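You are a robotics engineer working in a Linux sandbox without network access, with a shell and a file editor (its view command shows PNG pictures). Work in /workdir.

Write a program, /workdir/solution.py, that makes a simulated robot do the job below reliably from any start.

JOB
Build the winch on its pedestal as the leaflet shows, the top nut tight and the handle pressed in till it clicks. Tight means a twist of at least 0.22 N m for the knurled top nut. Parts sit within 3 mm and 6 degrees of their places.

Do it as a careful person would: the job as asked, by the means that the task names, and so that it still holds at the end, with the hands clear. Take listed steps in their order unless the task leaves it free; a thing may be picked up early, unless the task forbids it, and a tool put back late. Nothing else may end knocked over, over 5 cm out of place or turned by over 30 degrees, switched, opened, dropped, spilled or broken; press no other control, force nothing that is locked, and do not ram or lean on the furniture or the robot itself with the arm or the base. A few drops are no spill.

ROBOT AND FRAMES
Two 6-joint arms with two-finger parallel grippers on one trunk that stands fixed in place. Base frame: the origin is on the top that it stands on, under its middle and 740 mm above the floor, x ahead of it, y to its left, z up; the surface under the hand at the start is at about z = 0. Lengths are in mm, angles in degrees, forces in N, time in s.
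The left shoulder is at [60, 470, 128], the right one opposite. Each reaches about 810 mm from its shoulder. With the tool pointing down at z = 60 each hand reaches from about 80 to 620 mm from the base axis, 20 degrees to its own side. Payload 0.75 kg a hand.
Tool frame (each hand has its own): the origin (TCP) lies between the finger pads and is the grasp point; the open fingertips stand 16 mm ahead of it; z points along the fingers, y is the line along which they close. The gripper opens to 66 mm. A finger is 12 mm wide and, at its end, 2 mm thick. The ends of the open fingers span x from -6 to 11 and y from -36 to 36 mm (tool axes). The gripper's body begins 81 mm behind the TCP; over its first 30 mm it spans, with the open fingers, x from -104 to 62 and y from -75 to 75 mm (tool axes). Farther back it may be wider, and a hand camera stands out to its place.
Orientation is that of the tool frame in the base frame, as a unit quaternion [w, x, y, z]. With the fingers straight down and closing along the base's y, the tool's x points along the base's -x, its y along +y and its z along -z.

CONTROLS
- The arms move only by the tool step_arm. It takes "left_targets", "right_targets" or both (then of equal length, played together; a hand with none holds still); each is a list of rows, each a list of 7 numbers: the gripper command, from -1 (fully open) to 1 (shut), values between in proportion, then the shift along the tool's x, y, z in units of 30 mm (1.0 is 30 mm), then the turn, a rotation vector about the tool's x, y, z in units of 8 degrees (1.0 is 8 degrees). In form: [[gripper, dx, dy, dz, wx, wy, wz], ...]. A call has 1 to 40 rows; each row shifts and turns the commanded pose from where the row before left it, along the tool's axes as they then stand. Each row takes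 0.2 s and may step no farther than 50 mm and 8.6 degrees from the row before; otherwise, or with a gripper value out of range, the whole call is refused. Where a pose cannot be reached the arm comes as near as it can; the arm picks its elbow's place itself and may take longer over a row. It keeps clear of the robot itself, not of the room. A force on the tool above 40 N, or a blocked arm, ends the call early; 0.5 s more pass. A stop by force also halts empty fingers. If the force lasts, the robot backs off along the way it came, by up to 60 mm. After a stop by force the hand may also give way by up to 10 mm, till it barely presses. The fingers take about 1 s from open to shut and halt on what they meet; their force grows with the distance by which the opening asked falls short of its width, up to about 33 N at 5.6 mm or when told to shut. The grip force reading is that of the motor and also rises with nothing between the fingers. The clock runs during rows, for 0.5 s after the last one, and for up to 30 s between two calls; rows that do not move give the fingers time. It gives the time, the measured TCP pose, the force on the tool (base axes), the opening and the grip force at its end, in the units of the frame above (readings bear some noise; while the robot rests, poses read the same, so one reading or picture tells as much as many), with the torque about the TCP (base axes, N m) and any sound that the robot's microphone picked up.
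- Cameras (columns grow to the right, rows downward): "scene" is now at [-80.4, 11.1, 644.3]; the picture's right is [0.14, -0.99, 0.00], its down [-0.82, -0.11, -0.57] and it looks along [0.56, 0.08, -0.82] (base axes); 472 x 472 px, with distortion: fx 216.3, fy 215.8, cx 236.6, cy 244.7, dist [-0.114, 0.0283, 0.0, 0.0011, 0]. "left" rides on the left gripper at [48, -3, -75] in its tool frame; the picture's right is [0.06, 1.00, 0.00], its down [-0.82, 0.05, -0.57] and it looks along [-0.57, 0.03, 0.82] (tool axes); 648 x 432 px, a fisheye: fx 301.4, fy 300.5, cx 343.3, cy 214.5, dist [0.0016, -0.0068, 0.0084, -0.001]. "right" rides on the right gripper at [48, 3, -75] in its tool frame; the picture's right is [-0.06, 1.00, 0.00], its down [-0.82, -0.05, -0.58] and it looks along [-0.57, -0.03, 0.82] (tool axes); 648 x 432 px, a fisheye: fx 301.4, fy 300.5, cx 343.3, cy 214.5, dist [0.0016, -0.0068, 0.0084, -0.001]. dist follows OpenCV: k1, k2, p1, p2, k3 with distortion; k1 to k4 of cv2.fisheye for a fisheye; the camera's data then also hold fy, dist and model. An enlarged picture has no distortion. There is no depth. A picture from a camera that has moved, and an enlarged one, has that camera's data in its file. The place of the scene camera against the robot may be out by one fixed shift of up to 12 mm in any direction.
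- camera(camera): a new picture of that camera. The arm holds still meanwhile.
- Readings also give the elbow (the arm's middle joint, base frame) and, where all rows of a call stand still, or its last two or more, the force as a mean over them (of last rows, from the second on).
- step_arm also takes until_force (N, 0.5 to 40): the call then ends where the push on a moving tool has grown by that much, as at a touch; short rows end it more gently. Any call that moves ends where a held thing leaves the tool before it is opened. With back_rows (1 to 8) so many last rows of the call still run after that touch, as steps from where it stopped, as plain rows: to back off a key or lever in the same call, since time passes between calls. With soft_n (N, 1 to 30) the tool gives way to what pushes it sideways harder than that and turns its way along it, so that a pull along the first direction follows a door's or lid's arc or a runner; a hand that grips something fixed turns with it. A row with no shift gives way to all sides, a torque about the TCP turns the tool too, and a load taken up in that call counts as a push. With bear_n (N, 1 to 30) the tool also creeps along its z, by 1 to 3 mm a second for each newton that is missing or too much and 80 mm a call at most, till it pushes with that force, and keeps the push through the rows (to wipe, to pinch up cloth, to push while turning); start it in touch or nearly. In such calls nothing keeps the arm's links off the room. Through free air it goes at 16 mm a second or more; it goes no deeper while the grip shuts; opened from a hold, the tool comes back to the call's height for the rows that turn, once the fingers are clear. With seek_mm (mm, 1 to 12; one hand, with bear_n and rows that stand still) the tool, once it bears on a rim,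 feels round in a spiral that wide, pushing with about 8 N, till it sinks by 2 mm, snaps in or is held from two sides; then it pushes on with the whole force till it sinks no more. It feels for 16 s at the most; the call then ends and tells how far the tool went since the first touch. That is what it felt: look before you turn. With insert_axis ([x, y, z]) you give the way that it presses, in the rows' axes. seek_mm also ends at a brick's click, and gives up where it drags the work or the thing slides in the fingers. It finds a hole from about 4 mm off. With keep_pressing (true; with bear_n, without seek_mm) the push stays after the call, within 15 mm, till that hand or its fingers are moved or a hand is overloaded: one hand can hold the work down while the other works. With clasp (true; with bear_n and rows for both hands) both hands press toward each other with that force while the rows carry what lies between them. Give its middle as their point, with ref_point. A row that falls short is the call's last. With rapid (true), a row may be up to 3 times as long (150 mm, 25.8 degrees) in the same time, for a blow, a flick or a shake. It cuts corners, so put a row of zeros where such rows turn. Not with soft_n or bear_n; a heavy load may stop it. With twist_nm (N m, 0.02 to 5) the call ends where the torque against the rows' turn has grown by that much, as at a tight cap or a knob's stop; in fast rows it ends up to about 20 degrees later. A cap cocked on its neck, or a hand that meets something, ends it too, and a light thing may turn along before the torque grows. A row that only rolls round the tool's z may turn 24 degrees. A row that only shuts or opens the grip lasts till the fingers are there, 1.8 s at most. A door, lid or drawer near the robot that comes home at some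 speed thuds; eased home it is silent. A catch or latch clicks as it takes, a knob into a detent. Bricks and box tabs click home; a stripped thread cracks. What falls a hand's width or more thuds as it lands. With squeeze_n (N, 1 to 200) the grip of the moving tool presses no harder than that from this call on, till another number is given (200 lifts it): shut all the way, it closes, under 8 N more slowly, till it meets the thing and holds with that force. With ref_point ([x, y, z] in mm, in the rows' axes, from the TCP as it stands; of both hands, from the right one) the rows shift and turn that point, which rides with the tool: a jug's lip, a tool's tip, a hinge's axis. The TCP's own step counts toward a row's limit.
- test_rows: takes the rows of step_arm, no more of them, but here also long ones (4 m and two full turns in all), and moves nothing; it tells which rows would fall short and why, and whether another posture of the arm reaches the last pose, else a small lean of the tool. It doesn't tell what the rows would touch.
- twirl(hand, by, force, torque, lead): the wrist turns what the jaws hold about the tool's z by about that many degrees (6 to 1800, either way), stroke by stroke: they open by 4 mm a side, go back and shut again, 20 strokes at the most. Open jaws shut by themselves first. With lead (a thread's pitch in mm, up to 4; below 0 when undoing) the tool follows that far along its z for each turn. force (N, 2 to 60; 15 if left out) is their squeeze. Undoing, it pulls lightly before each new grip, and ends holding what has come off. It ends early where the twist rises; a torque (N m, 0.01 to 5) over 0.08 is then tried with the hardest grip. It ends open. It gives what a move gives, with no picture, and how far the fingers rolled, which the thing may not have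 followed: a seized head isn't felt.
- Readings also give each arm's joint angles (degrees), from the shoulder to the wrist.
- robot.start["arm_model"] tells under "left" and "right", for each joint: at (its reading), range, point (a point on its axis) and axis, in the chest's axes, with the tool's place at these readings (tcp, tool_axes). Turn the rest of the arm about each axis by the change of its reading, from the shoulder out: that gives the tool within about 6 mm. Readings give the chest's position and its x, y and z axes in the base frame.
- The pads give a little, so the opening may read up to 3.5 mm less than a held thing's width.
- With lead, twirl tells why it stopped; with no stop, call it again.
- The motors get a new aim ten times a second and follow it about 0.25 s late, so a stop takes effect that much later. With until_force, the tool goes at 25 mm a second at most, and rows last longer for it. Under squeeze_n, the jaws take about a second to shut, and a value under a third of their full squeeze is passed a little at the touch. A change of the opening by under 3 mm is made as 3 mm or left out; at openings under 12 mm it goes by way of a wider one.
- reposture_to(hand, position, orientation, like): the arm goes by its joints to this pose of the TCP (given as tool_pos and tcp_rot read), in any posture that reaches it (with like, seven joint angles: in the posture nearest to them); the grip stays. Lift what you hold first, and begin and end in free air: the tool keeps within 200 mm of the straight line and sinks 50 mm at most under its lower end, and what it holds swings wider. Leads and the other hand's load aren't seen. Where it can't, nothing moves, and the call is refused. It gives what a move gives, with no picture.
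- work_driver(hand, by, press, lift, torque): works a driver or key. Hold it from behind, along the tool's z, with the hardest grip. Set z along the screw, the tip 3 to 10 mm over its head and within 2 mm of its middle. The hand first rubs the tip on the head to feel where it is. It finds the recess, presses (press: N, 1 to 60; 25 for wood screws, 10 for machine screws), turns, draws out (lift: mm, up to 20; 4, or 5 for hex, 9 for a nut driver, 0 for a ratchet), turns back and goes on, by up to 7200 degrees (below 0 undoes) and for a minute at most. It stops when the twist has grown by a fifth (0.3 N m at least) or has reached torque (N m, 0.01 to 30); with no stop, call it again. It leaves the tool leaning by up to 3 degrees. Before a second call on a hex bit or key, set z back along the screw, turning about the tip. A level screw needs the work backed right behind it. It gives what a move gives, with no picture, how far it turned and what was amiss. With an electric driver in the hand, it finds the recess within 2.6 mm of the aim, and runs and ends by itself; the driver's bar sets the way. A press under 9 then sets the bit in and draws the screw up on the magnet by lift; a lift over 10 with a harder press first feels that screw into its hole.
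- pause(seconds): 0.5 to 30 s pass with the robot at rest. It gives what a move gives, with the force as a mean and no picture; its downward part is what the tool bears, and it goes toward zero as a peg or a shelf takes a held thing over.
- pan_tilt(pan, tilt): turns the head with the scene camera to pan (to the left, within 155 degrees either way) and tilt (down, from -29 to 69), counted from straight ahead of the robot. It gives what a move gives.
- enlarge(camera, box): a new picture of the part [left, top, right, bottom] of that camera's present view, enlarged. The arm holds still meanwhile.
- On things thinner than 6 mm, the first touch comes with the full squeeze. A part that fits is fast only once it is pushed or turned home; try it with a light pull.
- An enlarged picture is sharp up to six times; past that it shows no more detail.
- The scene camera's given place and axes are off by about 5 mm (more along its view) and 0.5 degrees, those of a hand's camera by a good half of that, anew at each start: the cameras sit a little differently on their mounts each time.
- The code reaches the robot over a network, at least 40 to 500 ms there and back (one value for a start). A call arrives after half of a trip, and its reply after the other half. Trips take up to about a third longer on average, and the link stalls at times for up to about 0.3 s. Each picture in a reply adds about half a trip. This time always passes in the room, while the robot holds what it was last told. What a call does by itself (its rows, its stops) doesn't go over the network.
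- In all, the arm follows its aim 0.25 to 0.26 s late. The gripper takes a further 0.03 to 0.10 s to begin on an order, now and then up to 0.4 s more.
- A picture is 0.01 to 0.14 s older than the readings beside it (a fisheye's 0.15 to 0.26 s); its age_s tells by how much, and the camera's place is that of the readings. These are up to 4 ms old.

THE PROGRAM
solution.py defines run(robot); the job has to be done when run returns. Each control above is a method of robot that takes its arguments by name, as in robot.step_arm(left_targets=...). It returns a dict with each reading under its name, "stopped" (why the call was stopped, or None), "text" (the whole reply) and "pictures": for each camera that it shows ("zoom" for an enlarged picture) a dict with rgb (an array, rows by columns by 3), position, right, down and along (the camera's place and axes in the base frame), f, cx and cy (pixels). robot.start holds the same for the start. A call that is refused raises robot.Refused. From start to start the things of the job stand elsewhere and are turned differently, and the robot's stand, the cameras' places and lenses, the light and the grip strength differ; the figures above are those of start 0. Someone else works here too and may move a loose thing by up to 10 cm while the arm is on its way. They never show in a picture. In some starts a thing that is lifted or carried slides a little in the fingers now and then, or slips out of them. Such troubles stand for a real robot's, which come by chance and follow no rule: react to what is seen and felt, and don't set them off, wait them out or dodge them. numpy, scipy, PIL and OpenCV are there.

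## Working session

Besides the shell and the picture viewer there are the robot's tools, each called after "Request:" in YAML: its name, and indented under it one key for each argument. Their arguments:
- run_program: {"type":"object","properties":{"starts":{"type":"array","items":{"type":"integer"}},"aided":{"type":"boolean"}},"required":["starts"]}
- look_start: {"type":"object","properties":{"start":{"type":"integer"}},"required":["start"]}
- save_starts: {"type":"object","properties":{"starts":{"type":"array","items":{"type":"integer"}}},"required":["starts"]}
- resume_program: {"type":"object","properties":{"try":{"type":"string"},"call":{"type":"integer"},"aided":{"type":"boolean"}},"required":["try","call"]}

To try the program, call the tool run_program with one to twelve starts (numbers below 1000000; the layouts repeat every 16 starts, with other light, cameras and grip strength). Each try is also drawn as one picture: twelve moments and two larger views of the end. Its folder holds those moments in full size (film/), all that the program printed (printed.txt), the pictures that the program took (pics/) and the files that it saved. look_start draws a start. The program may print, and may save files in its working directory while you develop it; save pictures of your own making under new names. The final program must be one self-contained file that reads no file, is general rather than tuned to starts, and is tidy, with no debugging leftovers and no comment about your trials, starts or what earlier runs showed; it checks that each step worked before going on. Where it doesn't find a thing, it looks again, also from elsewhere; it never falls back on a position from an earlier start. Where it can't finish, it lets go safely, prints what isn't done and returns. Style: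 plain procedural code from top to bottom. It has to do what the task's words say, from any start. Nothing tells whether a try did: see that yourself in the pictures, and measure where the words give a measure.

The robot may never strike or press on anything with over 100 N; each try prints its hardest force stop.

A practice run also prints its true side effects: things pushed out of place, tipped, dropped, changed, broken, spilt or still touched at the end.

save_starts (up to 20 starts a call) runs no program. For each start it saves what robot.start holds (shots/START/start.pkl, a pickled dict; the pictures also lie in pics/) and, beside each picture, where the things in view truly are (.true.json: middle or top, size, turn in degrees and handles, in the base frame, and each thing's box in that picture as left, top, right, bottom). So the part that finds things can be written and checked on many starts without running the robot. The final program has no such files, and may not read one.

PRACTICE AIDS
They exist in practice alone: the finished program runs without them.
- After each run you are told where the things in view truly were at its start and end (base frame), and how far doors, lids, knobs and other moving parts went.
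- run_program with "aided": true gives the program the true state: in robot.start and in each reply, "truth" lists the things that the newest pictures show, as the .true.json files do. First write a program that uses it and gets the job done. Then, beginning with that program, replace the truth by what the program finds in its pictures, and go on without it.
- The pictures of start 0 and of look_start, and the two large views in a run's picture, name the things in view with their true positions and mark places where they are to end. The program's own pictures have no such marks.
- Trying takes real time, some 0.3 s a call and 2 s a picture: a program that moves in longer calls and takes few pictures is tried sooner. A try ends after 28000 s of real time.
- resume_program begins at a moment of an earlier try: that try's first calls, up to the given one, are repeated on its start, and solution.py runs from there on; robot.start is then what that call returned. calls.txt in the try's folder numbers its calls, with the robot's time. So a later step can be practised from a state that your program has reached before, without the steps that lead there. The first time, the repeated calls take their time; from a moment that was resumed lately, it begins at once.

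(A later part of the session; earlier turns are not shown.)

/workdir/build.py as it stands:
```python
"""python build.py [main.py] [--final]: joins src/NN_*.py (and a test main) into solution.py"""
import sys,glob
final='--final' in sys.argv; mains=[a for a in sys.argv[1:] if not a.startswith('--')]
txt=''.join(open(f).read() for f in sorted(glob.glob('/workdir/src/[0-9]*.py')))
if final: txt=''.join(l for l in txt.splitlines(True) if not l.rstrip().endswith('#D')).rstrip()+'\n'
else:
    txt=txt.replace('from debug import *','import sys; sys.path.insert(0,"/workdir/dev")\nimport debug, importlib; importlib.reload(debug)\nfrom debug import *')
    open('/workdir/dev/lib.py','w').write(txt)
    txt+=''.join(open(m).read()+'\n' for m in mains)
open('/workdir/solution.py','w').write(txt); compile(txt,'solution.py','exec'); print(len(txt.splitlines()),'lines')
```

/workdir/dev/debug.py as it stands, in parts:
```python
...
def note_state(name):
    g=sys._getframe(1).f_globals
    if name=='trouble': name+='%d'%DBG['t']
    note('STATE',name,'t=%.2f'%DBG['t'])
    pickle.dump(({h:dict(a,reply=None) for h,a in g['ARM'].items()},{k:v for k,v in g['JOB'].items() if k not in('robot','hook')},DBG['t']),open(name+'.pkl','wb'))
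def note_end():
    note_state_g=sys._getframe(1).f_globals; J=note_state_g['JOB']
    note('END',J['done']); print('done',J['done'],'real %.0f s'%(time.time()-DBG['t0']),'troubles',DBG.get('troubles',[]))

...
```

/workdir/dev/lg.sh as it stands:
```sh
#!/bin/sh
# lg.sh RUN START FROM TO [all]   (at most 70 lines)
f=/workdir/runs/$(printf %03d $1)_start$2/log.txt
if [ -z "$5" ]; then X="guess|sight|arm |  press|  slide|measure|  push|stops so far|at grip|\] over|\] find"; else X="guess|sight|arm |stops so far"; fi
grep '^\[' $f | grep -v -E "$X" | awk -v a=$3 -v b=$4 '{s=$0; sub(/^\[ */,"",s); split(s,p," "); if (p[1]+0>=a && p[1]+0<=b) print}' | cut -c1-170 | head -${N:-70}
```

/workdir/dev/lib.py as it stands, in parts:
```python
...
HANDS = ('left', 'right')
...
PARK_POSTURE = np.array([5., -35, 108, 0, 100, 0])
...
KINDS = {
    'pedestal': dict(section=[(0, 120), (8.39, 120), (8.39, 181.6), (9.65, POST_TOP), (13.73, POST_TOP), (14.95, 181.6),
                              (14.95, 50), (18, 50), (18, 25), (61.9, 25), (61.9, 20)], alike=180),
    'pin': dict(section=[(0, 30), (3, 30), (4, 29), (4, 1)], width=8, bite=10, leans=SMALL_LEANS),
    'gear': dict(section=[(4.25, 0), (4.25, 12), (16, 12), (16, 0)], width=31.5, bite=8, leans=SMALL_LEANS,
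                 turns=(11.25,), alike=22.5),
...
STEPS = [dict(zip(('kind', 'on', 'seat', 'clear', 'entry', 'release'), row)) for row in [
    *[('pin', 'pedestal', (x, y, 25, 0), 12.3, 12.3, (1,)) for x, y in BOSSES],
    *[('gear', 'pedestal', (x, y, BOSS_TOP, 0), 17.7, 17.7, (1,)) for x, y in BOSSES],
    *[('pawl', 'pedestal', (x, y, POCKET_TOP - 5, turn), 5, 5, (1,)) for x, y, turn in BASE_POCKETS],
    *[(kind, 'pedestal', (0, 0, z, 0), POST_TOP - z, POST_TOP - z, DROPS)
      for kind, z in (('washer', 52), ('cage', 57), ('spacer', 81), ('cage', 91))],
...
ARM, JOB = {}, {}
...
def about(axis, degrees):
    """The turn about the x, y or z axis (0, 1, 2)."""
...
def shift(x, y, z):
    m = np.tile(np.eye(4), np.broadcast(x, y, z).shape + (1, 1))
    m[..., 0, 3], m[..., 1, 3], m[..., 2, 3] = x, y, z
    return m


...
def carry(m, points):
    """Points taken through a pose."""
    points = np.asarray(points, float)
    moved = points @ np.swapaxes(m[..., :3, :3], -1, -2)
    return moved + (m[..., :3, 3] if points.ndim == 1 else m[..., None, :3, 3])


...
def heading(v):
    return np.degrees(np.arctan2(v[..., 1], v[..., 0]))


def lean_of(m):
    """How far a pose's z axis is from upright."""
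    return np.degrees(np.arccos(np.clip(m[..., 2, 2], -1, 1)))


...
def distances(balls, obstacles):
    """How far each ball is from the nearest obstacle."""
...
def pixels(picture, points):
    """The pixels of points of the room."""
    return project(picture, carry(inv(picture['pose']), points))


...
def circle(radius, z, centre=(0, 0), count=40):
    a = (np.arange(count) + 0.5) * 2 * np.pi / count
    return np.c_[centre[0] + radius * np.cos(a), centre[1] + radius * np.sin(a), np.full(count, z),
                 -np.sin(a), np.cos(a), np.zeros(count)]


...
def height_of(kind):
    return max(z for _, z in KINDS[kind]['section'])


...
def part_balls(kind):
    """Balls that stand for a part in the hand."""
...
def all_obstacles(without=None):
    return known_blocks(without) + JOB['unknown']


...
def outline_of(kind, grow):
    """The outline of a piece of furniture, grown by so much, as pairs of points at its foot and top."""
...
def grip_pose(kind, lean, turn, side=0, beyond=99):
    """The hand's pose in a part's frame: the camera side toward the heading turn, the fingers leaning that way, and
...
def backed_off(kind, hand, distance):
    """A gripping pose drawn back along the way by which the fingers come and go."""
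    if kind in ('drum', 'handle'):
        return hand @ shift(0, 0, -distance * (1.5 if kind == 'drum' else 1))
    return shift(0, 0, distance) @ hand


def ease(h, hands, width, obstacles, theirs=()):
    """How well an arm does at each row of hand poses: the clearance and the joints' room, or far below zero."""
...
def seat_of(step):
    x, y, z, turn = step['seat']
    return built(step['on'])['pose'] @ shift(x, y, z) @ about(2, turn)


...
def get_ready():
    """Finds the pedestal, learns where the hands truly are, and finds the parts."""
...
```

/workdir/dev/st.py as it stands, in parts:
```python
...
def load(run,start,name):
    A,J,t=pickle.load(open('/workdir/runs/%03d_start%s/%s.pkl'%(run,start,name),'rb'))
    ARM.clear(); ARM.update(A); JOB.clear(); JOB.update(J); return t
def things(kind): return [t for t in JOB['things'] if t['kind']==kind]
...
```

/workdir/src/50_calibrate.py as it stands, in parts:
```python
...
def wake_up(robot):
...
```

```bash
cd /workdir && cat > t/m_ready.py <<'E'
def run(robot):
    wake_up(robot); JOB['done'] = 0
    try:
        get_ready()
    except Trouble as e: print('TROUBLE',e)
    note_state('step00'); note_end()
E
python build.py t/aid.py t/m_ready.py; cat src/50_calibrate.py | head -150; N=40 dev/lg.sh 40 9 1800 2080 all | grep -E "push|PLAN|snap" | cut -c1-150
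```

```text
2202 lines
# ---------------------------------------------------------------- learning where the hands truly are

def finger_mask(picture):
    """The pixels that the camera's own fingers may cover."""
    mask = np.zeros(picture['rgb'].shape[:2], np.uint8)
    if picture['camera'] in ARM:
        arm = ARM[picture['camera']]
        for side in (-1, 1):
            corners = [(x, side * (picture['width'] / 2 + y), z) for x, y, z in
                       ((-1.9, 0, 16), (8.1, 0, 16), (8.1, 1.5, 16), (-24, 6, -45), (22, 6, -45), (22, 26, -45), (-24, 26, -45),
                        (19, 4, -66), (19, 26, -66))]
            points = np.array([np.linspace(a, b, 8) for a, b in itertools.combinations(corners, 2)]).reshape(-1, 3)
            spots = np.clip(project(picture, carry(inv(arm['eye']), points)), -5000, 5000)
            cv2.fillConvexPoly(mask, cv2.convexHull(spots.astype(np.int32)), 1)
        size = 3 + 2 * int(picture['f'] * arm['eye_doubt'] / 100)
        mask = cv2.dilate(mask, np.ones((size, size), np.uint8))
    return mask


def pedestal_edges(eye, picture=None):
    plate = np.array([(79.6, 84.6, 19.2), (-79.6, 84.6, 19.2), (-79.6, -84.6, 19.2), (79.6, -84.6, 19.2)])
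    edges = [segment(a, b, 20) for a, b in zip(plate, np.roll(plate, -1, 0)) if (eye - (a + b) / 2)[:2] @ (a + b)[:2] < 0]
    edges += [circle(3.45, 20.5, (x, y), 14) for x in (-67, 67) for y in (-72, 72)]
    edges += [circle(3.45, 25, 52 * about(2, a)[:2, 0], 14) for a in (0, -40, 140, 180)]
    edges += [circle(61.9, 24.4, count=50), flanks((15, 85), (15, 165), eye, 14), flanks((18, 28), (18, 47), eye, 3)]
    edges += [circle(radius, 37.6, boss, 13) for boss in BOSSES for radius in (9, 5.14)]
    if eye[2] > POST_TOP + 30:
        edges += [circle(13.73, POST_TOP, count=20), circle(9.65, POST_TOP, count=20), circle(8.39, 181.5, count=20)]
    edges = np.vstack(edges)
    return edges[~behind(edges, eye, 14.4, 20, 175) & ~behind(edges, eye, 17.5, 20, 49)]


def viewing_poses(h, target, width, distances, elevations, rolls=24, azimuths=18):
    """Reachable and clear joint readings from which a hand's camera looks at a point."""
    d, e, a, r = (v.ravel() for v in np.meshgrid(distances, elevations, np.arange(azimuths) * 360 / azimuths,
                                                 np.arange(rolls) * 360 / rolls))
    cameras = shift(*target) @ about(2, a) @ about(1, -90 - e) @ about(2, r) @ shift(0, 0, -d) @ about(0, -8)
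    q = joints_for(h, cameras @ inv(ARM[h]['eye']))
    q = q[joint_room(q) > 6]
    q = q[np.linspace(0, len(q) - 1, min(len(q), 400)).astype(int)]
    return q[clearance(h, q, width, all_obstacles(), ARM[h]['load']) > 30]


def sight_pedestal(h):
    """Finds the pedestal in a new picture and improves the arm's model by it."""
    arm = ARM[h]
    seen = inv(camera_pose(h, arm['q'])) @ JOB['pedestal']
    edges = pedestal_edges(inv(seen)[:3, 3])
    effect = slopes(lambda e: gap(seen, inv(camera_pose(h, arm['q'], e)) @ JOB['pedestal'], (0, 0, 50)), arm['errors'])[1]
    doubt = np.sqrt(np.diag(effect @ inv(arm['knowledge']) @ effect.T))
    angle = (2.2 * norm(doubt[:2]) + 3) / norm(seen[:3, 3])
    picture = snap(h, carry(seen, edges[:, :3]), 8 + 300 * angle)
    seen = inv(picture['pose']) @ JOB['pedestal']
    middle = carry(seen, edges[:, :3].mean(0))
    rolls = np.linspace(-1, 1, 1 + 2 * int(doubt[5] + 0.5)) * 2 * doubt[5] * (doubt[5] >= 0.5)
    guesses = [pose(np.r_[0, 0, 0, middle / norm(middle) * roll]) @ seen for roll in rolls]
    index, slide, _ = slide_to_match(picture, guesses, edges, min(angle * picture['f'], 150))
    axis = np.cross(middle, middle + np.r_[slide * middle[2] / picture['f'], 0]) / (middle @ middle)
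    seen = pose(np.r_[0, 0, 0, np.degrees(axis)]) @ guesses[index]
    x, share, count, told = fit_edges([picture], pedestal_edges, lambda x, _: nudged(seen, x, (0, 0, 50)), np.zeros(6),
                                      [15] * 3 + [3] * 3, (12, 8, 5, 4, 3))
    note('sight', h, doubt, slide, x, share, count)  #D
    note_fit(picture, nudged(seen, x, (0, 0, 50)), pedestal_edges)  #D
    if share < 0.5 or count < 150:
        return False
    spread = 9 * inv(told + 1e-3 * np.eye(6)) + np.diag([0.15, 0.15, 0.3, 0.1, 0.1, 0.1]) ** 2
    arm['sightings'].append((picture['q'], nudged(seen, x, (0, 0, 50)), np.linalg.cholesky(inv(spread)).T))
    fit_arm(h)
    return True


def fit_arm(h):
    """The errors of an arm's readings that best explain all its sightings of the pedestal."""
    arm = ARM[h]
    q, seen, weight = (np.array(v) for v in zip(*arm['sightings']))

    def misses(errors):
        expected = inv(camera_pose(h, q, errors)) @ JOB['pedestal']
        turned = Rotation.from_matrix((expected @ inv(seen))[:, :3, :3]).as_rotvec(degrees=True)
        off = np.c_[carry(expected, (0, 0, 50)) - carry(seen, (0, 0, 50)), turned]
        return np.r_[np.einsum('nij,nj->ni', weight, off).ravel(), errors / ERROR_SPREAD]
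    result = least_squares(misses, arm['errors'], loss='soft_l1', f_scale=2.0)
    arm['errors'], arm['knowledge'] = result.x, result.jac.T @ result.jac + 0.2 * np.diag(ERROR_SPREAD ** -2.0)
    note('arm', h, result.x, np.sqrt(np.mean(result.fun ** 2)))  #D


def calibrate(h):
    """The joint readings are degrees off. Pictures of the pedestal from the most telling postures show by how much."""
    arm = ARM[h]
    centre = carry(JOB['pedestal'], (0, 0, 60))
    options = viewing_poses(h, centre, 66, (240, 310, 400), (35, 50, 65, 80), 12, 12)
    effects = []
    for q in options:
        seen = inv(camera_pose(h, q)) @ JOB['pedestal']
        effect = slopes(lambda e: gap(seen, inv(camera_pose(h, q, e)) @ JOB['pedestal'], (0, 0, 50)), arm['errors'])[1]
        effects.append(effect / np.array([0.3, 0.3, 0.7, 0.25, 0.25, 0.15])[:, None])
    effects = np.array(effects)
    worth = np.zeros(len(options))
    for attempt in range(20):
        if len(arm['sightings']) >= 11:
            return
        gain = np.linalg.slogdet(np.eye(6) + effects @ inv(arm['knowledge']) @ effects.transpose(0, 2, 1))[1]
        best = (gain * (1 - abs(options - arm['q']).max(1) / 700) + worth).argmax()
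        worth[best] = -1e3
        travel(h, options[best])
        sight_pedestal(h)
    if len(arm['sightings']) < 7:
        raise Trouble('the %s camera does not see the pedestal well' % h)


def finger_edges(eye, picture):
    half = picture['width'] / 2
    return np.vstack([segment((a[0], s * (half + a[1]), a[2]), (b[0], s * (half + b[1]), b[2]), count)[1:last]
                      for s in (-1, 1) for a, b, count, last in (((8.1, -0.1, 16), (-1.9, -0.1, 15.9), 14, 13),
                                                                 ((-1.9, -0.1, 15.9), (-18.35, 4.5, -30), 30, 20),
                                                                 ((8.1, 1.5, 16), (15.75, 16, -20), 24, 14))])


def sight_fingers(h):
    """The hand's pose in its camera's frame, from pictures of the fingers at three openings, and how well that fits."""
    seen, pictures = inv(ARM[h]['mount']), []
    for width in (14, 40, 66):
        set_fingers(h, width)
        picture = snap(h, carry(seen, [(0, width / 2 + 12, 20), (0, -width / 2 - 12, 20), (10, 0, -10)]), 20)
        pictures.append(dict(picture, fingers=np.zeros(picture['rgb'].shape[:2], np.uint8)))
    picture, guesses = pictures[1], shift(*np.outer(seen[:3, 3], np.linspace(-0.15, 0.15, 31))) @ seen
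    index, slide, _ = slide_to_match(picture, guesses, finger_edges(None, picture), 0.12 * picture['f'])
    seen = shift(*slide * guesses[index, 2, 3] / picture['f'], 0) @ guesses[index]
    x, share, _, _ = fit_edges(pictures, finger_edges, lambda x, _: nudged(seen, x), np.zeros(6), [4] * 3 + [0.15] * 3,
                               (20, 14, 9, 6, 4, 3))
    note('fingers', h, six_of(ARM[h]['mount'] @ nudged(seen, x)), share)  #D
    for picture in pictures: note_fit(picture, nudged(seen, x), finger_edges)  #D
    return nudged(seen, x), share


def find_fingers(h):
    """Finds the camera's seat on the hand, against other backgrounds if need be."""
    sightings = [sight_fingers(h)]
    while sightings[-1][1] < 0.7 and len(sightings) < 5:
        options = viewing_poses(h, JOB['pedestal'][:3, 3], 66, (380,), (70,))
        travel(h, options[len(sightings) * len(options) // 5])
        sightings.append(sight_fingers(h))
    seen, share = max(sightings, key=lambda sighting: sighting[1])
    if share < 0.5:
        raise Trouble('the %s camera does not see its fingers well' % h)
    ARM[h].update(eye=inv(seen), eye_doubt=0.8)


def wake_up(robot):
    JOB.clear()
[1814  981 p202] PLAN spindle [403.11 -50.81   4.11] left lean -40 score 31.7 {'seat_spin': 105.0, 'release': 1.0} 
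[1886 1017 p208] PLAN handle [528.02 362.77  13.98] left lean -102 score 37.6 {'seat_spin': 60.0, 'release': 2.0} 
```

Request:
run_program:
  starts: [12,13,14,15]
  aided: true

```text
start 12: the program ran to its end; ended at 277 s after 135 calls; force stops 0; side effects: none; picture: runs/041_start12/film.png
truly, at the start (base frame, mm): gear pin middle [212.0, -218.0, 15.0], turned 6.0 degrees; gear middle [205.0, -91.0, 6.0], turned -28.0 degrees; gear pin middle [506.0, 216.0, 15.0], turned 131.0 degrees; gear middle [148.0, -322.0, 6.0], turned 105.0 degrees; pawl middle [478.0, 124.0, 7.0], turned 125.0 degrees; pawl middle [386.0, -66.0, 7.0], turned 148.0 degrees; pawl middle [373.0, -150.0, 7.0], turned 149.0 degrees; pawl middle [527.0, -184.0, 7.0], turned -75.0 degrees; drum washer middle [445.0, -204.0, 15.0], turned -90.0 degrees; roller cage middle [273.0, -52.0, 12.0], turned 149.0 degrees; roller cage middle [192.0, 9.0, 12.0], turned -82.0 degrees; spacer middle [333.0, -226.0, 5.0], turned -80.0 degrees; drum middle [350.0, 246.0, 50.0], turned 125.0 degrees; deep jaw middle [258.0, 430.0, 17.0], turned -91.0 degrees; stripper ring middle [145.0, 157.0, 5.0], turned 158.0 degrees; flat jaw middle [189.0, 582.0, 8.0], turned -49.0 degrees
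truly, at the end (base frame, mm): gear pin middle [212.0, -218.0, 15.0], turned 6.0 degrees; gear middle [205.0, -91.0, 6.0], turned -28.0 degrees; gear pin middle [506.0, 216.0, 15.0], turned 131.0 degrees; gear middle [148.0, -322.0, 6.0], turned 105.0 degrees; pawl middle [478.0, 124.0, 7.0], turned 125.0 degrees; pawl middle [386.0, -66.0, 7.0], turned 148.0 degrees; pawl middle [373.0, -150.0, 7.0], turned 149.0 degrees; drum washer middle [445.0, -204.0, 15.0], turned -90.0 degrees; roller cage middle [273.0, -52.0, 12.0], turned 149.0 degrees; roller cage middle [192.0, 9.0, 12.0], turned -82.0 degrees; spacer middle [333.0, -226.0, 5.0], turned -80.0 degrees; drum middle [350.0, 246.0, 50.0], turned 125.0 degrees; deep jaw middle [258.0, 430.0, 17.0], turned -91.0 degrees; stripper ring middle [145.0, 157.0, 5.0], turned 158.0 degrees; flat jaw middle [189.0, 582.0, 8.0], turned -49.0 degrees; feeder arm middle [335.0, -354.0, 5.0], turned 2.0 degrees
done 0 real 249 s troubles []

start 13: the program ran to its end; ended at 221 s after 131 calls; force stops 0; side effects: none; picture: runs/041_start13/film.png
truly, at the start (base frame, mm): gear pin middle [508.0, -152.0, 15.0], turned -169.0 degrees; gear middle [317.0, -79.0, 6.0], turned 126.0 degrees; gear pin middle [440.0, -31.0, 15.0], turned 2.0 degrees; gear middle [216.0, -280.0, 6.0], turned -65.0 degrees; pawl middle [224.0, -232.0, 7.0], turned -37.0 degrees; pawl middle [216.0, -4.0, 7.0], turned -52.0 degrees; pawl middle [145.0, -237.0, 7.0], turned -59.0 degrees; pawl middle [170.0, -333.0, 7.0], turned 167.0 degrees; drum washer middle [442.0, -257.0, 15.0], turned -90.0 degrees; roller cage middle [133.0, -8.0, 12.0], turned -158.0 degrees; roller cage middle [360.0, -306.0, 12.0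], turned 170.0 degrees; spacer middle [541.0, -321.0, 5.0], turned 173.0 degrees; drum middle [309.0, 367.0, 50.0], turned 7.0 degrees; deep jaw middle [543.0, 384.0, 17.0], turned -179.0 degrees; stripper ring middle [331.0, 238.0, 5.0], turned 159.0 degrees; flat jaw middle [34.0, 268.0, 8.0], turned 54.0 degrees
truly, at the end (base frame, mm): gear middle [317.0, -79.0, 6.0], turned 126.0 degrees; gear pin middle [440.0, -31.0, 15.0], turned 2.0 degrees; gear middle [216.0, -280.0, 6.0], turned -65.0 degrees; pawl middle [224.0, -232.0, 7.0], turned -37.0 degrees; pawl middle [216.0, -4.0, 7.0], turned -52.0 degrees; pawl middle [145.0, -237.0, 7.0], turned -59.0 degrees; pawl middle [170.0, -333.0, 7.0], turned 167.0 degrees; drum washer middle [442.0, -257.0, 15.0], turned -90.0 degrees; roller cage middle [133.0, -8.0, 12.0], turned -158.0 degrees; roller cage middle [360.0, -306.0, 12.0], turned 170.0 degrees; spacer middle [541.0, -321.0, 5.0], turned 173.0 degrees; drum middle [309.0, 367.0, 50.0], turned 7.0 degrees; deep jaw middle [543.0, 384.0, 17.0], turned -179.0 degrees; stripper ring middle [331.0, 238.0, 5.0], turned 159.0 degrees; flat jaw middle [34.0, 268.0, 8.0], turned 54.0 degrees; feeder arm middle [238.0, -149.0, 5.0], turned -4.0 degrees
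done 0 real 226 s troubles []

start 14: the program ran to its end; ended at 247 s after 133 calls; force stops 0; side effects: none; picture: runs/041_start14/film.png
truly, at the start (base frame, mm): gear pin middle [501.0, 93.0, 4.0], turned 170.0 degrees; gear middle [527.0, -77.0, 6.0], turned -149.0 degrees; gear pin middle [273.0, -8.0, 15.0], turned -23.0 degrees; gear middle [274.0, -267.0, 6.0], turned 58.0 degrees; pawl middle [284.0, -454.0, 7.0], turned 63.0 degrees; pawl middle [346.0, -167.0, 7.0], turned -90.0 degrees; pawl middle [405.0, -245.0, 7.0], turned 23.0 degrees; pawl middle [115.0, -70.0, 7.0], turned -101.0 degrees; drum washer middle [495.0, -304.0, 15.0], turned -90.0 degrees; roller cage middle [218.0, -39.0, 12.0], turned 169.0 degrees; roller cage middle [363.0, -455.0, 12.0], turned -42.0 degrees; spacer middle [275.0, -135.0, 5.0], turned 104.0 degrees; drum middle [364.0, 193.0, 50.0], turned -80.0 degrees; deep jaw middle [326.0, 346.0, 17.0], turned -84.0 degrees; stripper ring middle [85.0, 175.0, 5.0], turned 173.0 degrees; flat jaw middle [184.0, 338.0, 8.0], turned -104.0 degrees
truly, at the end (base frame, mm): gear pin middle [501.0, 93.0, 4.0], turned 170.0 degrees; gear middle [527.0, -77.0, 6.0], turned -149.0 degrees; gear pin middle [273.0, -8.0, 15.0], turned -23.0 degrees; gear middle [274.0, -267.0, 6.0], turned 58.0 degrees; pawl middle [284.0, -454.0, 7.0], turned 63.0 degrees; pawl middle [346.0, -167.0, 7.0], turned -90.0 degrees; pawl middle [115.0, -70.0, 7.0], turned -101.0 degrees; drum washer middle [495.0, -304.0, 15.0], turned -90.0 degrees; roller cage middle [218.0, -39.0, 12.0], turned 169.0 degrees; roller cage middle [363.0, -455.0, 12.0], turned -42.0 degrees; spacer middle [275.0, -135.0, 5.0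], turned 104.0 degrees; drum middle [364.0, 193.0, 50.0], turned -80.0 degrees; deep jaw middle [326.0, 346.0, 17.0], turned -84.0 degrees; stripper ring middle [85.0, 175.0, 5.0], turned 173.0 degrees; flat jaw middle [184.0, 338.0, 8.0], turned -104.0 degrees; feeder arm middle [171.0, -275.0, 5.0], turned 159.0 degrees
done 0 real 235 s troubles []

start 15: the program ran to its end; ended at 291 s after 132 calls; force stops 0; side effects: none; picture: runs/041_start15/film.png
truly, at the start (base frame, mm): gear pin middle [539.0, 72.0, 15.0], turned -13.0 degrees; gear middle [495.0, 12.0, 6.0], turned -112.0 degrees; gear pin middle [552.0, -175.0, 15.0], turned -176.0 degrees; gear middle [262.0, -164.0, 6.0], turned -155.0 degrees; pawl middle [318.0, -145.0, 7.0], turned -52.0 degrees; pawl middle [263.0, 67.0, 7.0], turned -36.0 degrees; pawl middle [169.0, -198.0, 7.0], turned 99.0 degrees; pawl middle [510.0, -56.0, 7.0], turned 167.0 degrees; drum washer middle [495.0, -304.0, 15.0], turned -90.0 degrees; roller cage middle [476.0, -399.0, 12.0], turned -129.0 degrees; roller cage middle [215.0, -423.0, 12.0], turned -155.0 degrees; spacer middle [235.0, -47.0, 5.0], turned 64.0 degrees; drum middle [353.0, 197.0, 50.0], turned -94.0 degrees; deep jaw middle [407.0, 324.0, 17.0], turned -82.0 degrees; stripper ring middle [134.0, 13.0, 5.0], turned 82.0 degrees; flat jaw middle [174.0, 305.0, 8.0], turned -120.0 degrees
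truly, at the end (base frame, mm): gear pin middle [539.0, 72.0, 15.0], turned -13.0 degrees; gear middle [495.0, 12.0, 6.0], turned -112.0 degrees; gear middle [262.0, -164.0, 6.0], turned -155.0 degrees; pawl middle [318.0, -145.0, 7.0], turned -52.0 degrees; pawl middle [263.0, 67.0, 7.0], turned -36.0 degrees; pawl middle [169.0, -198.0, 7.0], turned 99.0 degrees; drum washer middle [495.0, -304.0, 15.0], turned -90.0 degrees; roller cage middle [476.0, -399.0, 12.0], turned -129.0 degrees; roller cage middle [215.0, -423.0, 12.0], turned -155.0 degrees; spacer middle [235.0, -47.0, 5.0], turned 64.0 degrees; drum middle [353.0, 197.0, 50.0], turned -94.0 degrees; deep jaw middle [407.0, 324.0, 17.0], turned -82.0 degrees; stripper ring middle [134.0, 13.0, 5.0], turned 82.0 degrees; flat jaw middle [174.0, 305.0, 8.0], turned -120.0 degrees; feeder arm middle [111.0, -143.0, 5.0], turned 22.0 degrees; spindle middle [495.0, -145.0, 65.0], turned -90.0 degrees
done 0 real 244 s troubles []
```

```bash
cd /workdir && python build.py >/dev/null; cat >> dev/st.py <<'E'
RUNOF={0:40,1:39,2:38,3:38,4:40,5:39,6:40,7:40,8:40,9:40,10:40,11:40,12:41,13:41,14:41,15:41}
def at_step(n,k,keep=None):
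    """layout n as it would be before step k; keep: index among things of the part that is to remain loose"""
    load(RUNOF[n],n,'step00'); JOB['tried']=[]; JOB.setdefault('not there',[])
    for h in HANDS: ARM[h].update(q=PARK_POSTURE.copy(),aim=PARK_POSTURE.copy(),width=66)
    for s in STEPS[:k]:
        t=[t for i,t in enumerate(JOB['things']) if t['kind']==s['kind'] and t['state']=='loose' and i!=keep][0]
        t.update(pose=seat_of(s)@shift(0,0,-6*(s['kind']=='nut')),state='built',step=s)
def views_of(run,n,name='views'):
    V,T=pickle.load(open('/workdir/runs/%03d_start%d/%s.pkl'%(run,n,name),'rb')); return V
E
cat > /tmp/a2.py <<'E'
exec(open('/workdir/dev/st.py').read())
for n in range(16):
    at_step(n,0); P=JOB['pedestal']
    print(n,[(k,(inv(P)@v)[:2,3].round(),round(float(heading((inv(P)@v)[:,0])),1)) for k,v in JOB['furniture'].items()],[ (t['kind'],round(float(lean_of(t['pose'])))) for t in JOB['things'] if lean_of(t['pose'])>3 or t['state']=='lost'])
at_step(11,0); V=views_of(40,11); ims=[]
for i in (2,3,8):
    v=V[i]; im=v['rgb'][:,:,::-1].copy()
    for g,c in((-3,(255,0,255)),(4,(0,0,255))):
        for u in pixels(v,carry(JOB['furniture']['leaflet'],outline_of('leaflet',g).reshape(-1,3))): cv2.circle(im,tuple(map(int,u)),2,c,-1)
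    ims.append(cv2.resize(im,None,fx=.55,fy=.55,interpolation=cv2.INTER_AREA))
cv2.imwrite('/workdir/v/a.png',np.hstack(ims))
E
python /tmp/a2.py
```

```text
0 [('leaflet', array([211.,   4.]), -1.2), ('rack', array([ 115., -147.]), -0.6), ('stand', array([131., 191.]), -0.6)] [('handle', 90)]
1 [('leaflet', array([241.,   4.]), -2.0), ('rack', array([ 115., -146.]), -0.1), ('stand', array([132., 188.]), 0.5)] [('handle', 79)]
2 [('leaflet', array([242.,   7.]), -0.0), ('rack', array([ 116., -146.]), -0.0), ('stand', array([130., 187.]), 0.3)] []
3 [('leaflet', array([196., -49.]), 1.9), ('rack', array([ 116., -146.]), -0.1), ('stand', array([127., 188.]), 0.5)] []
4 [('leaflet', array([246., -19.]), -1.1), ('rack', array([ 114., -148.]), 0.2), ('stand', array([131., 190.]), 0.6)] [('handle', 86)]
5 [('leaflet', array([213.,  -5.]), 3.8), ('rack', array([ 115., -147.]), 0.1), ('stand', array([134., 190.]), 0.7)] [('handle', 5)]
6 [('leaflet', array([232.,  83.]), 0.1), ('rack', array([ 113., -147.]), 0.8), ('stand', array([128., 191.]), -0.2)] [('handle', 86)]
7 [('leaflet', array([228.,  18.]), 1.2), ('rack', array([ 114., -147.]), -0.1), ('stand', array([129., 191.]), 0.2)] [('handle', 88)]
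8 [('leaflet', array([209.,  -3.]), 5.6), ('rack', array([ 112., -147.]), 0.1), ('stand', array([130., 190.]), 0.4)] [('washer', 18), ('handle', 90)]
9 [('leaflet', array([ 204., -106.]), 9.8), ('rack', array([ 117., -147.]), 0.2), ('stand', array([129., 190.]), 0.1)] [('handle', 86)]
10 [('leaflet', array([219.,  18.]), 0.3), ('rack', array([ 115., -146.]), 0.2), ('stand', array([129., 190.]), 0.6)] [('handle', 90)]
11 [('leaflet', array([191., 131.]), -8.7), ('rack', array([ 115., -149.]), 1.1), ('stand', array([130., 190.]), 0.2)] [('handle', 89)]
12 [('leaflet', array([227., -23.]), -0.6), ('rack', array([ 115., -147.]), -0.3), ('stand', array([130., 189.]), 0.3)] [('handle', 89)]
13 [('leaflet', array([230., -34.]), -2.4), ('rack', array([ 116., -147.]), -0.2), ('stand', array([132., 187.]), 0.0)] [('handle', 89)]
14 [('leaflet', array([221.,   1.]), 0.6), ('rack', array([ 117., -146.]), -0.2), ('stand', array([130., 188.]), 0.3)] [('pin', 90), ('handle', 87)]
15 [('leaflet', array([232.,  36.]), 0.2), ('rack', array([ 115., -146.]), -0.1), ('stand', array([129., 188.]), -0.9)] [('handle', 7)]
```

View /workdir/v/a.png

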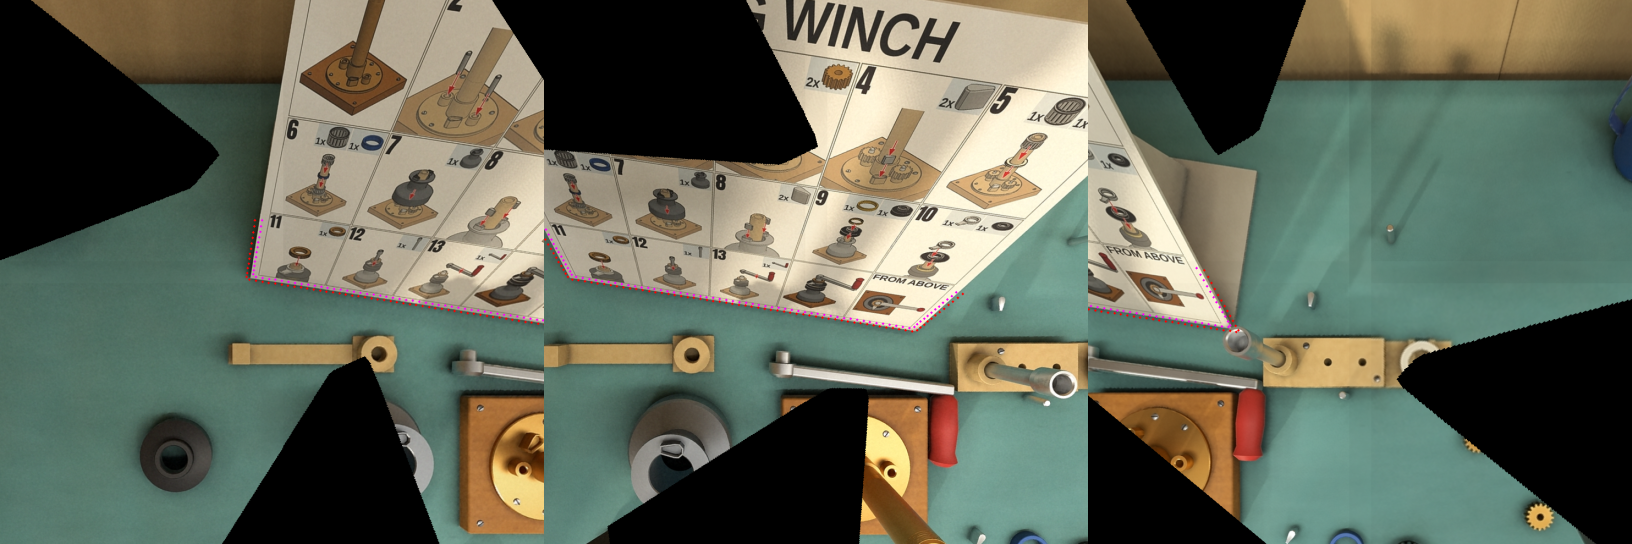

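```bash
cd /workdir && cat > /tmp/a3.py <<'E'
exec(open('/workdir/dev/st.py').read())
import time
def best_taking(thing,leans,turns,spins,tilts=(0,),widths=None,extra=11):
    kind=thing['kind']; best=(-99,)
    for h in HANDS:
      for ti,turn in enumerate(turns):
        w=(widths[ti] if widths else KINDS[kind]['width'])
        G=[]
        for tilt in tilts:
            for l in leans:
                g=grip_pose(kind,l,0); top=shift(0,0,height_of(kind)-KINDS[kind]['bite']/2)
                G.append(about(2,turn)@top@about(0,tilt)@inv(top)@g)
        G=np.array(G)
        hands=(thing['pose']@about(2,spins)[:,None]@G[None]).reshape(-1,4,4)
        way=[backed_off(kind,hands,d) for d in (0,15,35)]
        s=ease(h,np.stack(way,1),min(w+extra,66),all_obstacles(thing))
        k=s.argmax()
        if s[k]>best[0]: best=(round(s[k],1),h,turn,spins[k//len(G)],leans[k%len(leans)],tilts[k%len(G)//len(leans)])
    return best
L=np.arange(-70,71,10)
for run,start,name,kind in ((40,0,'trouble1302','pawl'),(40,10,'trouble1465','pawl'),(40,8,'trouble1238','pawl'),(39,5,'trouble648','gear')):
    load(run,start,name); JOB['tried']=[]
    for h in HANDS: ARM[h].update(q=PARK_POSTURE.copy(),aim=PARK_POSTURE.copy(),width=66)
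    t=[t for t in things(kind) if t['state']=='loose'][0]; t0=time.time()
    if start==8: t['pose']=shift(289,116.2,0)@about(2,-44)
    if kind=='pawl':
        print(start,best_taking(t,L,(90,),np.array([0,180]),widths=(17,)),best_taking(t,L,(0,),np.array([0,180]),widths=(8,)),best_taking(t,L,(0,),np.array([a+b for a in (0,180) for b in (-30,-15,0,15,30)]),widths=(13,)),
          best_taking(t,L,(0,90),np.array([0,180]),(-20,0,20),widths=(8,17)),time.time()-t0)
    else: print(start,best_taking(t,L,(0,),np.arange(0,360,22.5)+11.25),best_taking(t,L,(0,),np.arange(0,360,5.)),best_taking(t,L,(0,),np.arange(0,360,5.),(-10,0,10)),time.time()-t0)
E
python /tmp/a3.py
```

```text
0 (-99,) (np.float64(17.0), 'right', 0, np.int64(0), np.int64(-20), 0) (np.float64(17.0), 'right', 0, np.int64(-30), np.int64(-40), 0) (np.float64(17.0), 'right', 0, np.int64(0), np.int64(-20), 0) 0.17985248565673828
10 (np.float64(-59.0), 'right', 90, np.int64(0), np.int64(-60), 0) (np.float64(16.1), 'left', 0, np.int64(0), np.int64(-40), 0) (np.float64(16.1), 'left', 0, np.int64(0), np.int64(-40), 0) (np.float64(16.1), 'left', 0, np.int64(0), np.int64(-40), 0) 0.23031830787658691
8 (np.float64(9.8), 'left', 90, np.int64(0), np.int64(40), 0) (np.float64(11.4), 'left', 0, np.int64(0), np.int64(20), 0) (np.float64(15.8), 'left', 0, np.int64(30), np.int64(20), 0) (np.float64(12.6), 'left', 0, np.int64(0), np.int64(0), 20) 0.4854710102081299
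5 (np.float64(-50.0), 'right', 0, np.float64(101.25), np.int64(30), 0) (np.float64(-47.8), 'right', 0, np.float64(110.0), np.int64(20), 0) (np.float64(-46.2), 'right', 0, np.float64(320.0), np.int64(-20), 10) 4.362050533294678
```

```bash
cd /workdir && cat > /tmp/a4.py <<'E'
exec(open('/workdir/dev/st.py').read())
import time,collections
def best_taking(thing,leans,spins,w,off=0):
    kind=thing['kind']; best=(-99,)
    G=np.array([grip_pose(kind,l,0) for l in leans])
    hands=(thing['pose']@about(2,spins)[:,None]@G[None]).reshape(-1,4,4)
    for h in HANDS:
        way=[backed_off(kind,hands,d) for d in (0,15,35)]
        s=ease(h,np.stack(way,1),min(w+11,66),all_obstacles(thing))
        k=s.argmax()
        if s[k]>best[0]: best=(round(float(s[k]),1),h,spins[k//len(G)],leans[k%len(leans)])
        if best[0]>10: break
    return best
L=np.arange(-70,71,10); rng=np.random.default_rng(int(sys.argv[1])); C=collections.Counter(); F=collections.Counter()
for n in range(int(sys.argv[1]),16,2):
    for k,s in enumerate(STEPS[:18]):
        kind=s['kind']
        if kind=='drum': continue
        at_step(n,0); idx=[i for i,t in enumerate(JOB['things']) if t['kind']==kind]
        keep=idx[sum(x['kind']==kind for x in STEPS[:k])]
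        at_step(n,k,keep); t=JOB['things'][keep]; p0=t['pose']
        if lean_of(p0)>3: continue
        for rep in range(3):
            if rep:
                if kind=='washer': continue
                for _ in range(50):
                    a=rng.uniform(0,6.28); d=rng.uniform(50,100); t['pose']=shift(d*np.cos(a),d*np.sin(a),0)@p0@about(2,rng.uniform(0,360))
                    B=carry(t['pose'],part_balls(kind)[:,:3]); B[:,2]=1e4
                    if distances(np.c_[B,np.zeros(len(B))],[b[:6]+[2e4] for b in all_obstacles(t)]).min()>8: break
            if kind=='pawl':
                b=max(best_taking(t,L,np.array([90,270]),17),best_taking(t,L,np.array([a+b for a in (0,180) for b in (-30,-15,0,15,30)]),13),key=lambda b:b[0])
            elif kind=='feeder': b=best_taking(t,L,np.array([a+b for a in (0,180) for b in range(-50,51,10)]),46)
            else: b=best_taking(t,L,np.arange(0,360,10.),KINDS[kind]['width'])
            C[kind,rep>0]+=1
            if b[0]<0: F[kind,rep>0]+=1; print(n,k,kind,rep,t['pose'][:2,3].round(),(t['pose']-JOB['pedestal'])[:2,3].round(),b,flush=True)
print({k:(F[k],C[k]) for k in C})
E
(python /tmp/a4.py 0 > /tmp/o0.txt & python /tmp/a4.py 1 > /tmp/o1.txt; wait); cat /tmp/o0.txt /tmp/o1.txt | sed 's/np\.[a-z0-9]*//g' | cut -c1-400
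```

```text
14 2 gear 1 [ 573. -113.] [ 192. -104.] (-50.0, 'right', (70.0), (-60))
14 2 gear 2 [ 566. -139.] [ 184. -130.] (-48.0, 'right', (40.0), (-10))
{('pin', False): (0, 15), ('pin', True): (0, 30), ('gear', False): (0, 16), ('gear', True): (2, 32), ('pawl', False): (0, 32), ('pawl', True): (0, 64), ('washer', False): (0, 7), ('cage', False): (0, 16), ('cage', True): (0, 32), ('spacer', False): (0, 8), ('spacer', True): (0, 16), ('deep jaw', False): (0, 8), ('deep jaw', True): (0, 16), ('ring', False): (0, 8), ('ring', True): (0, 16), ('flat j
5 2 gear 2 [ 555. -116.] [ 175. -120.] (-49.2, 'right', (350.0), (40))
{('pin', False): (0, 16), ('pin', True): (0, 32), ('gear', False): (0, 16), ('gear', True): (1, 32), ('pawl', False): (0, 32), ('pawl', True): (0, 64), ('washer', False): (0, 8), ('cage', False): (0, 16), ('cage', True): (0, 32), ('spacer', False): (0, 8), ('spacer', True): (0, 16), ('deep jaw', False): (0, 8), ('deep jaw', True): (0, 16), ('ring', False): (0, 8), ('ring', True): (0, 16), ('flat j
```

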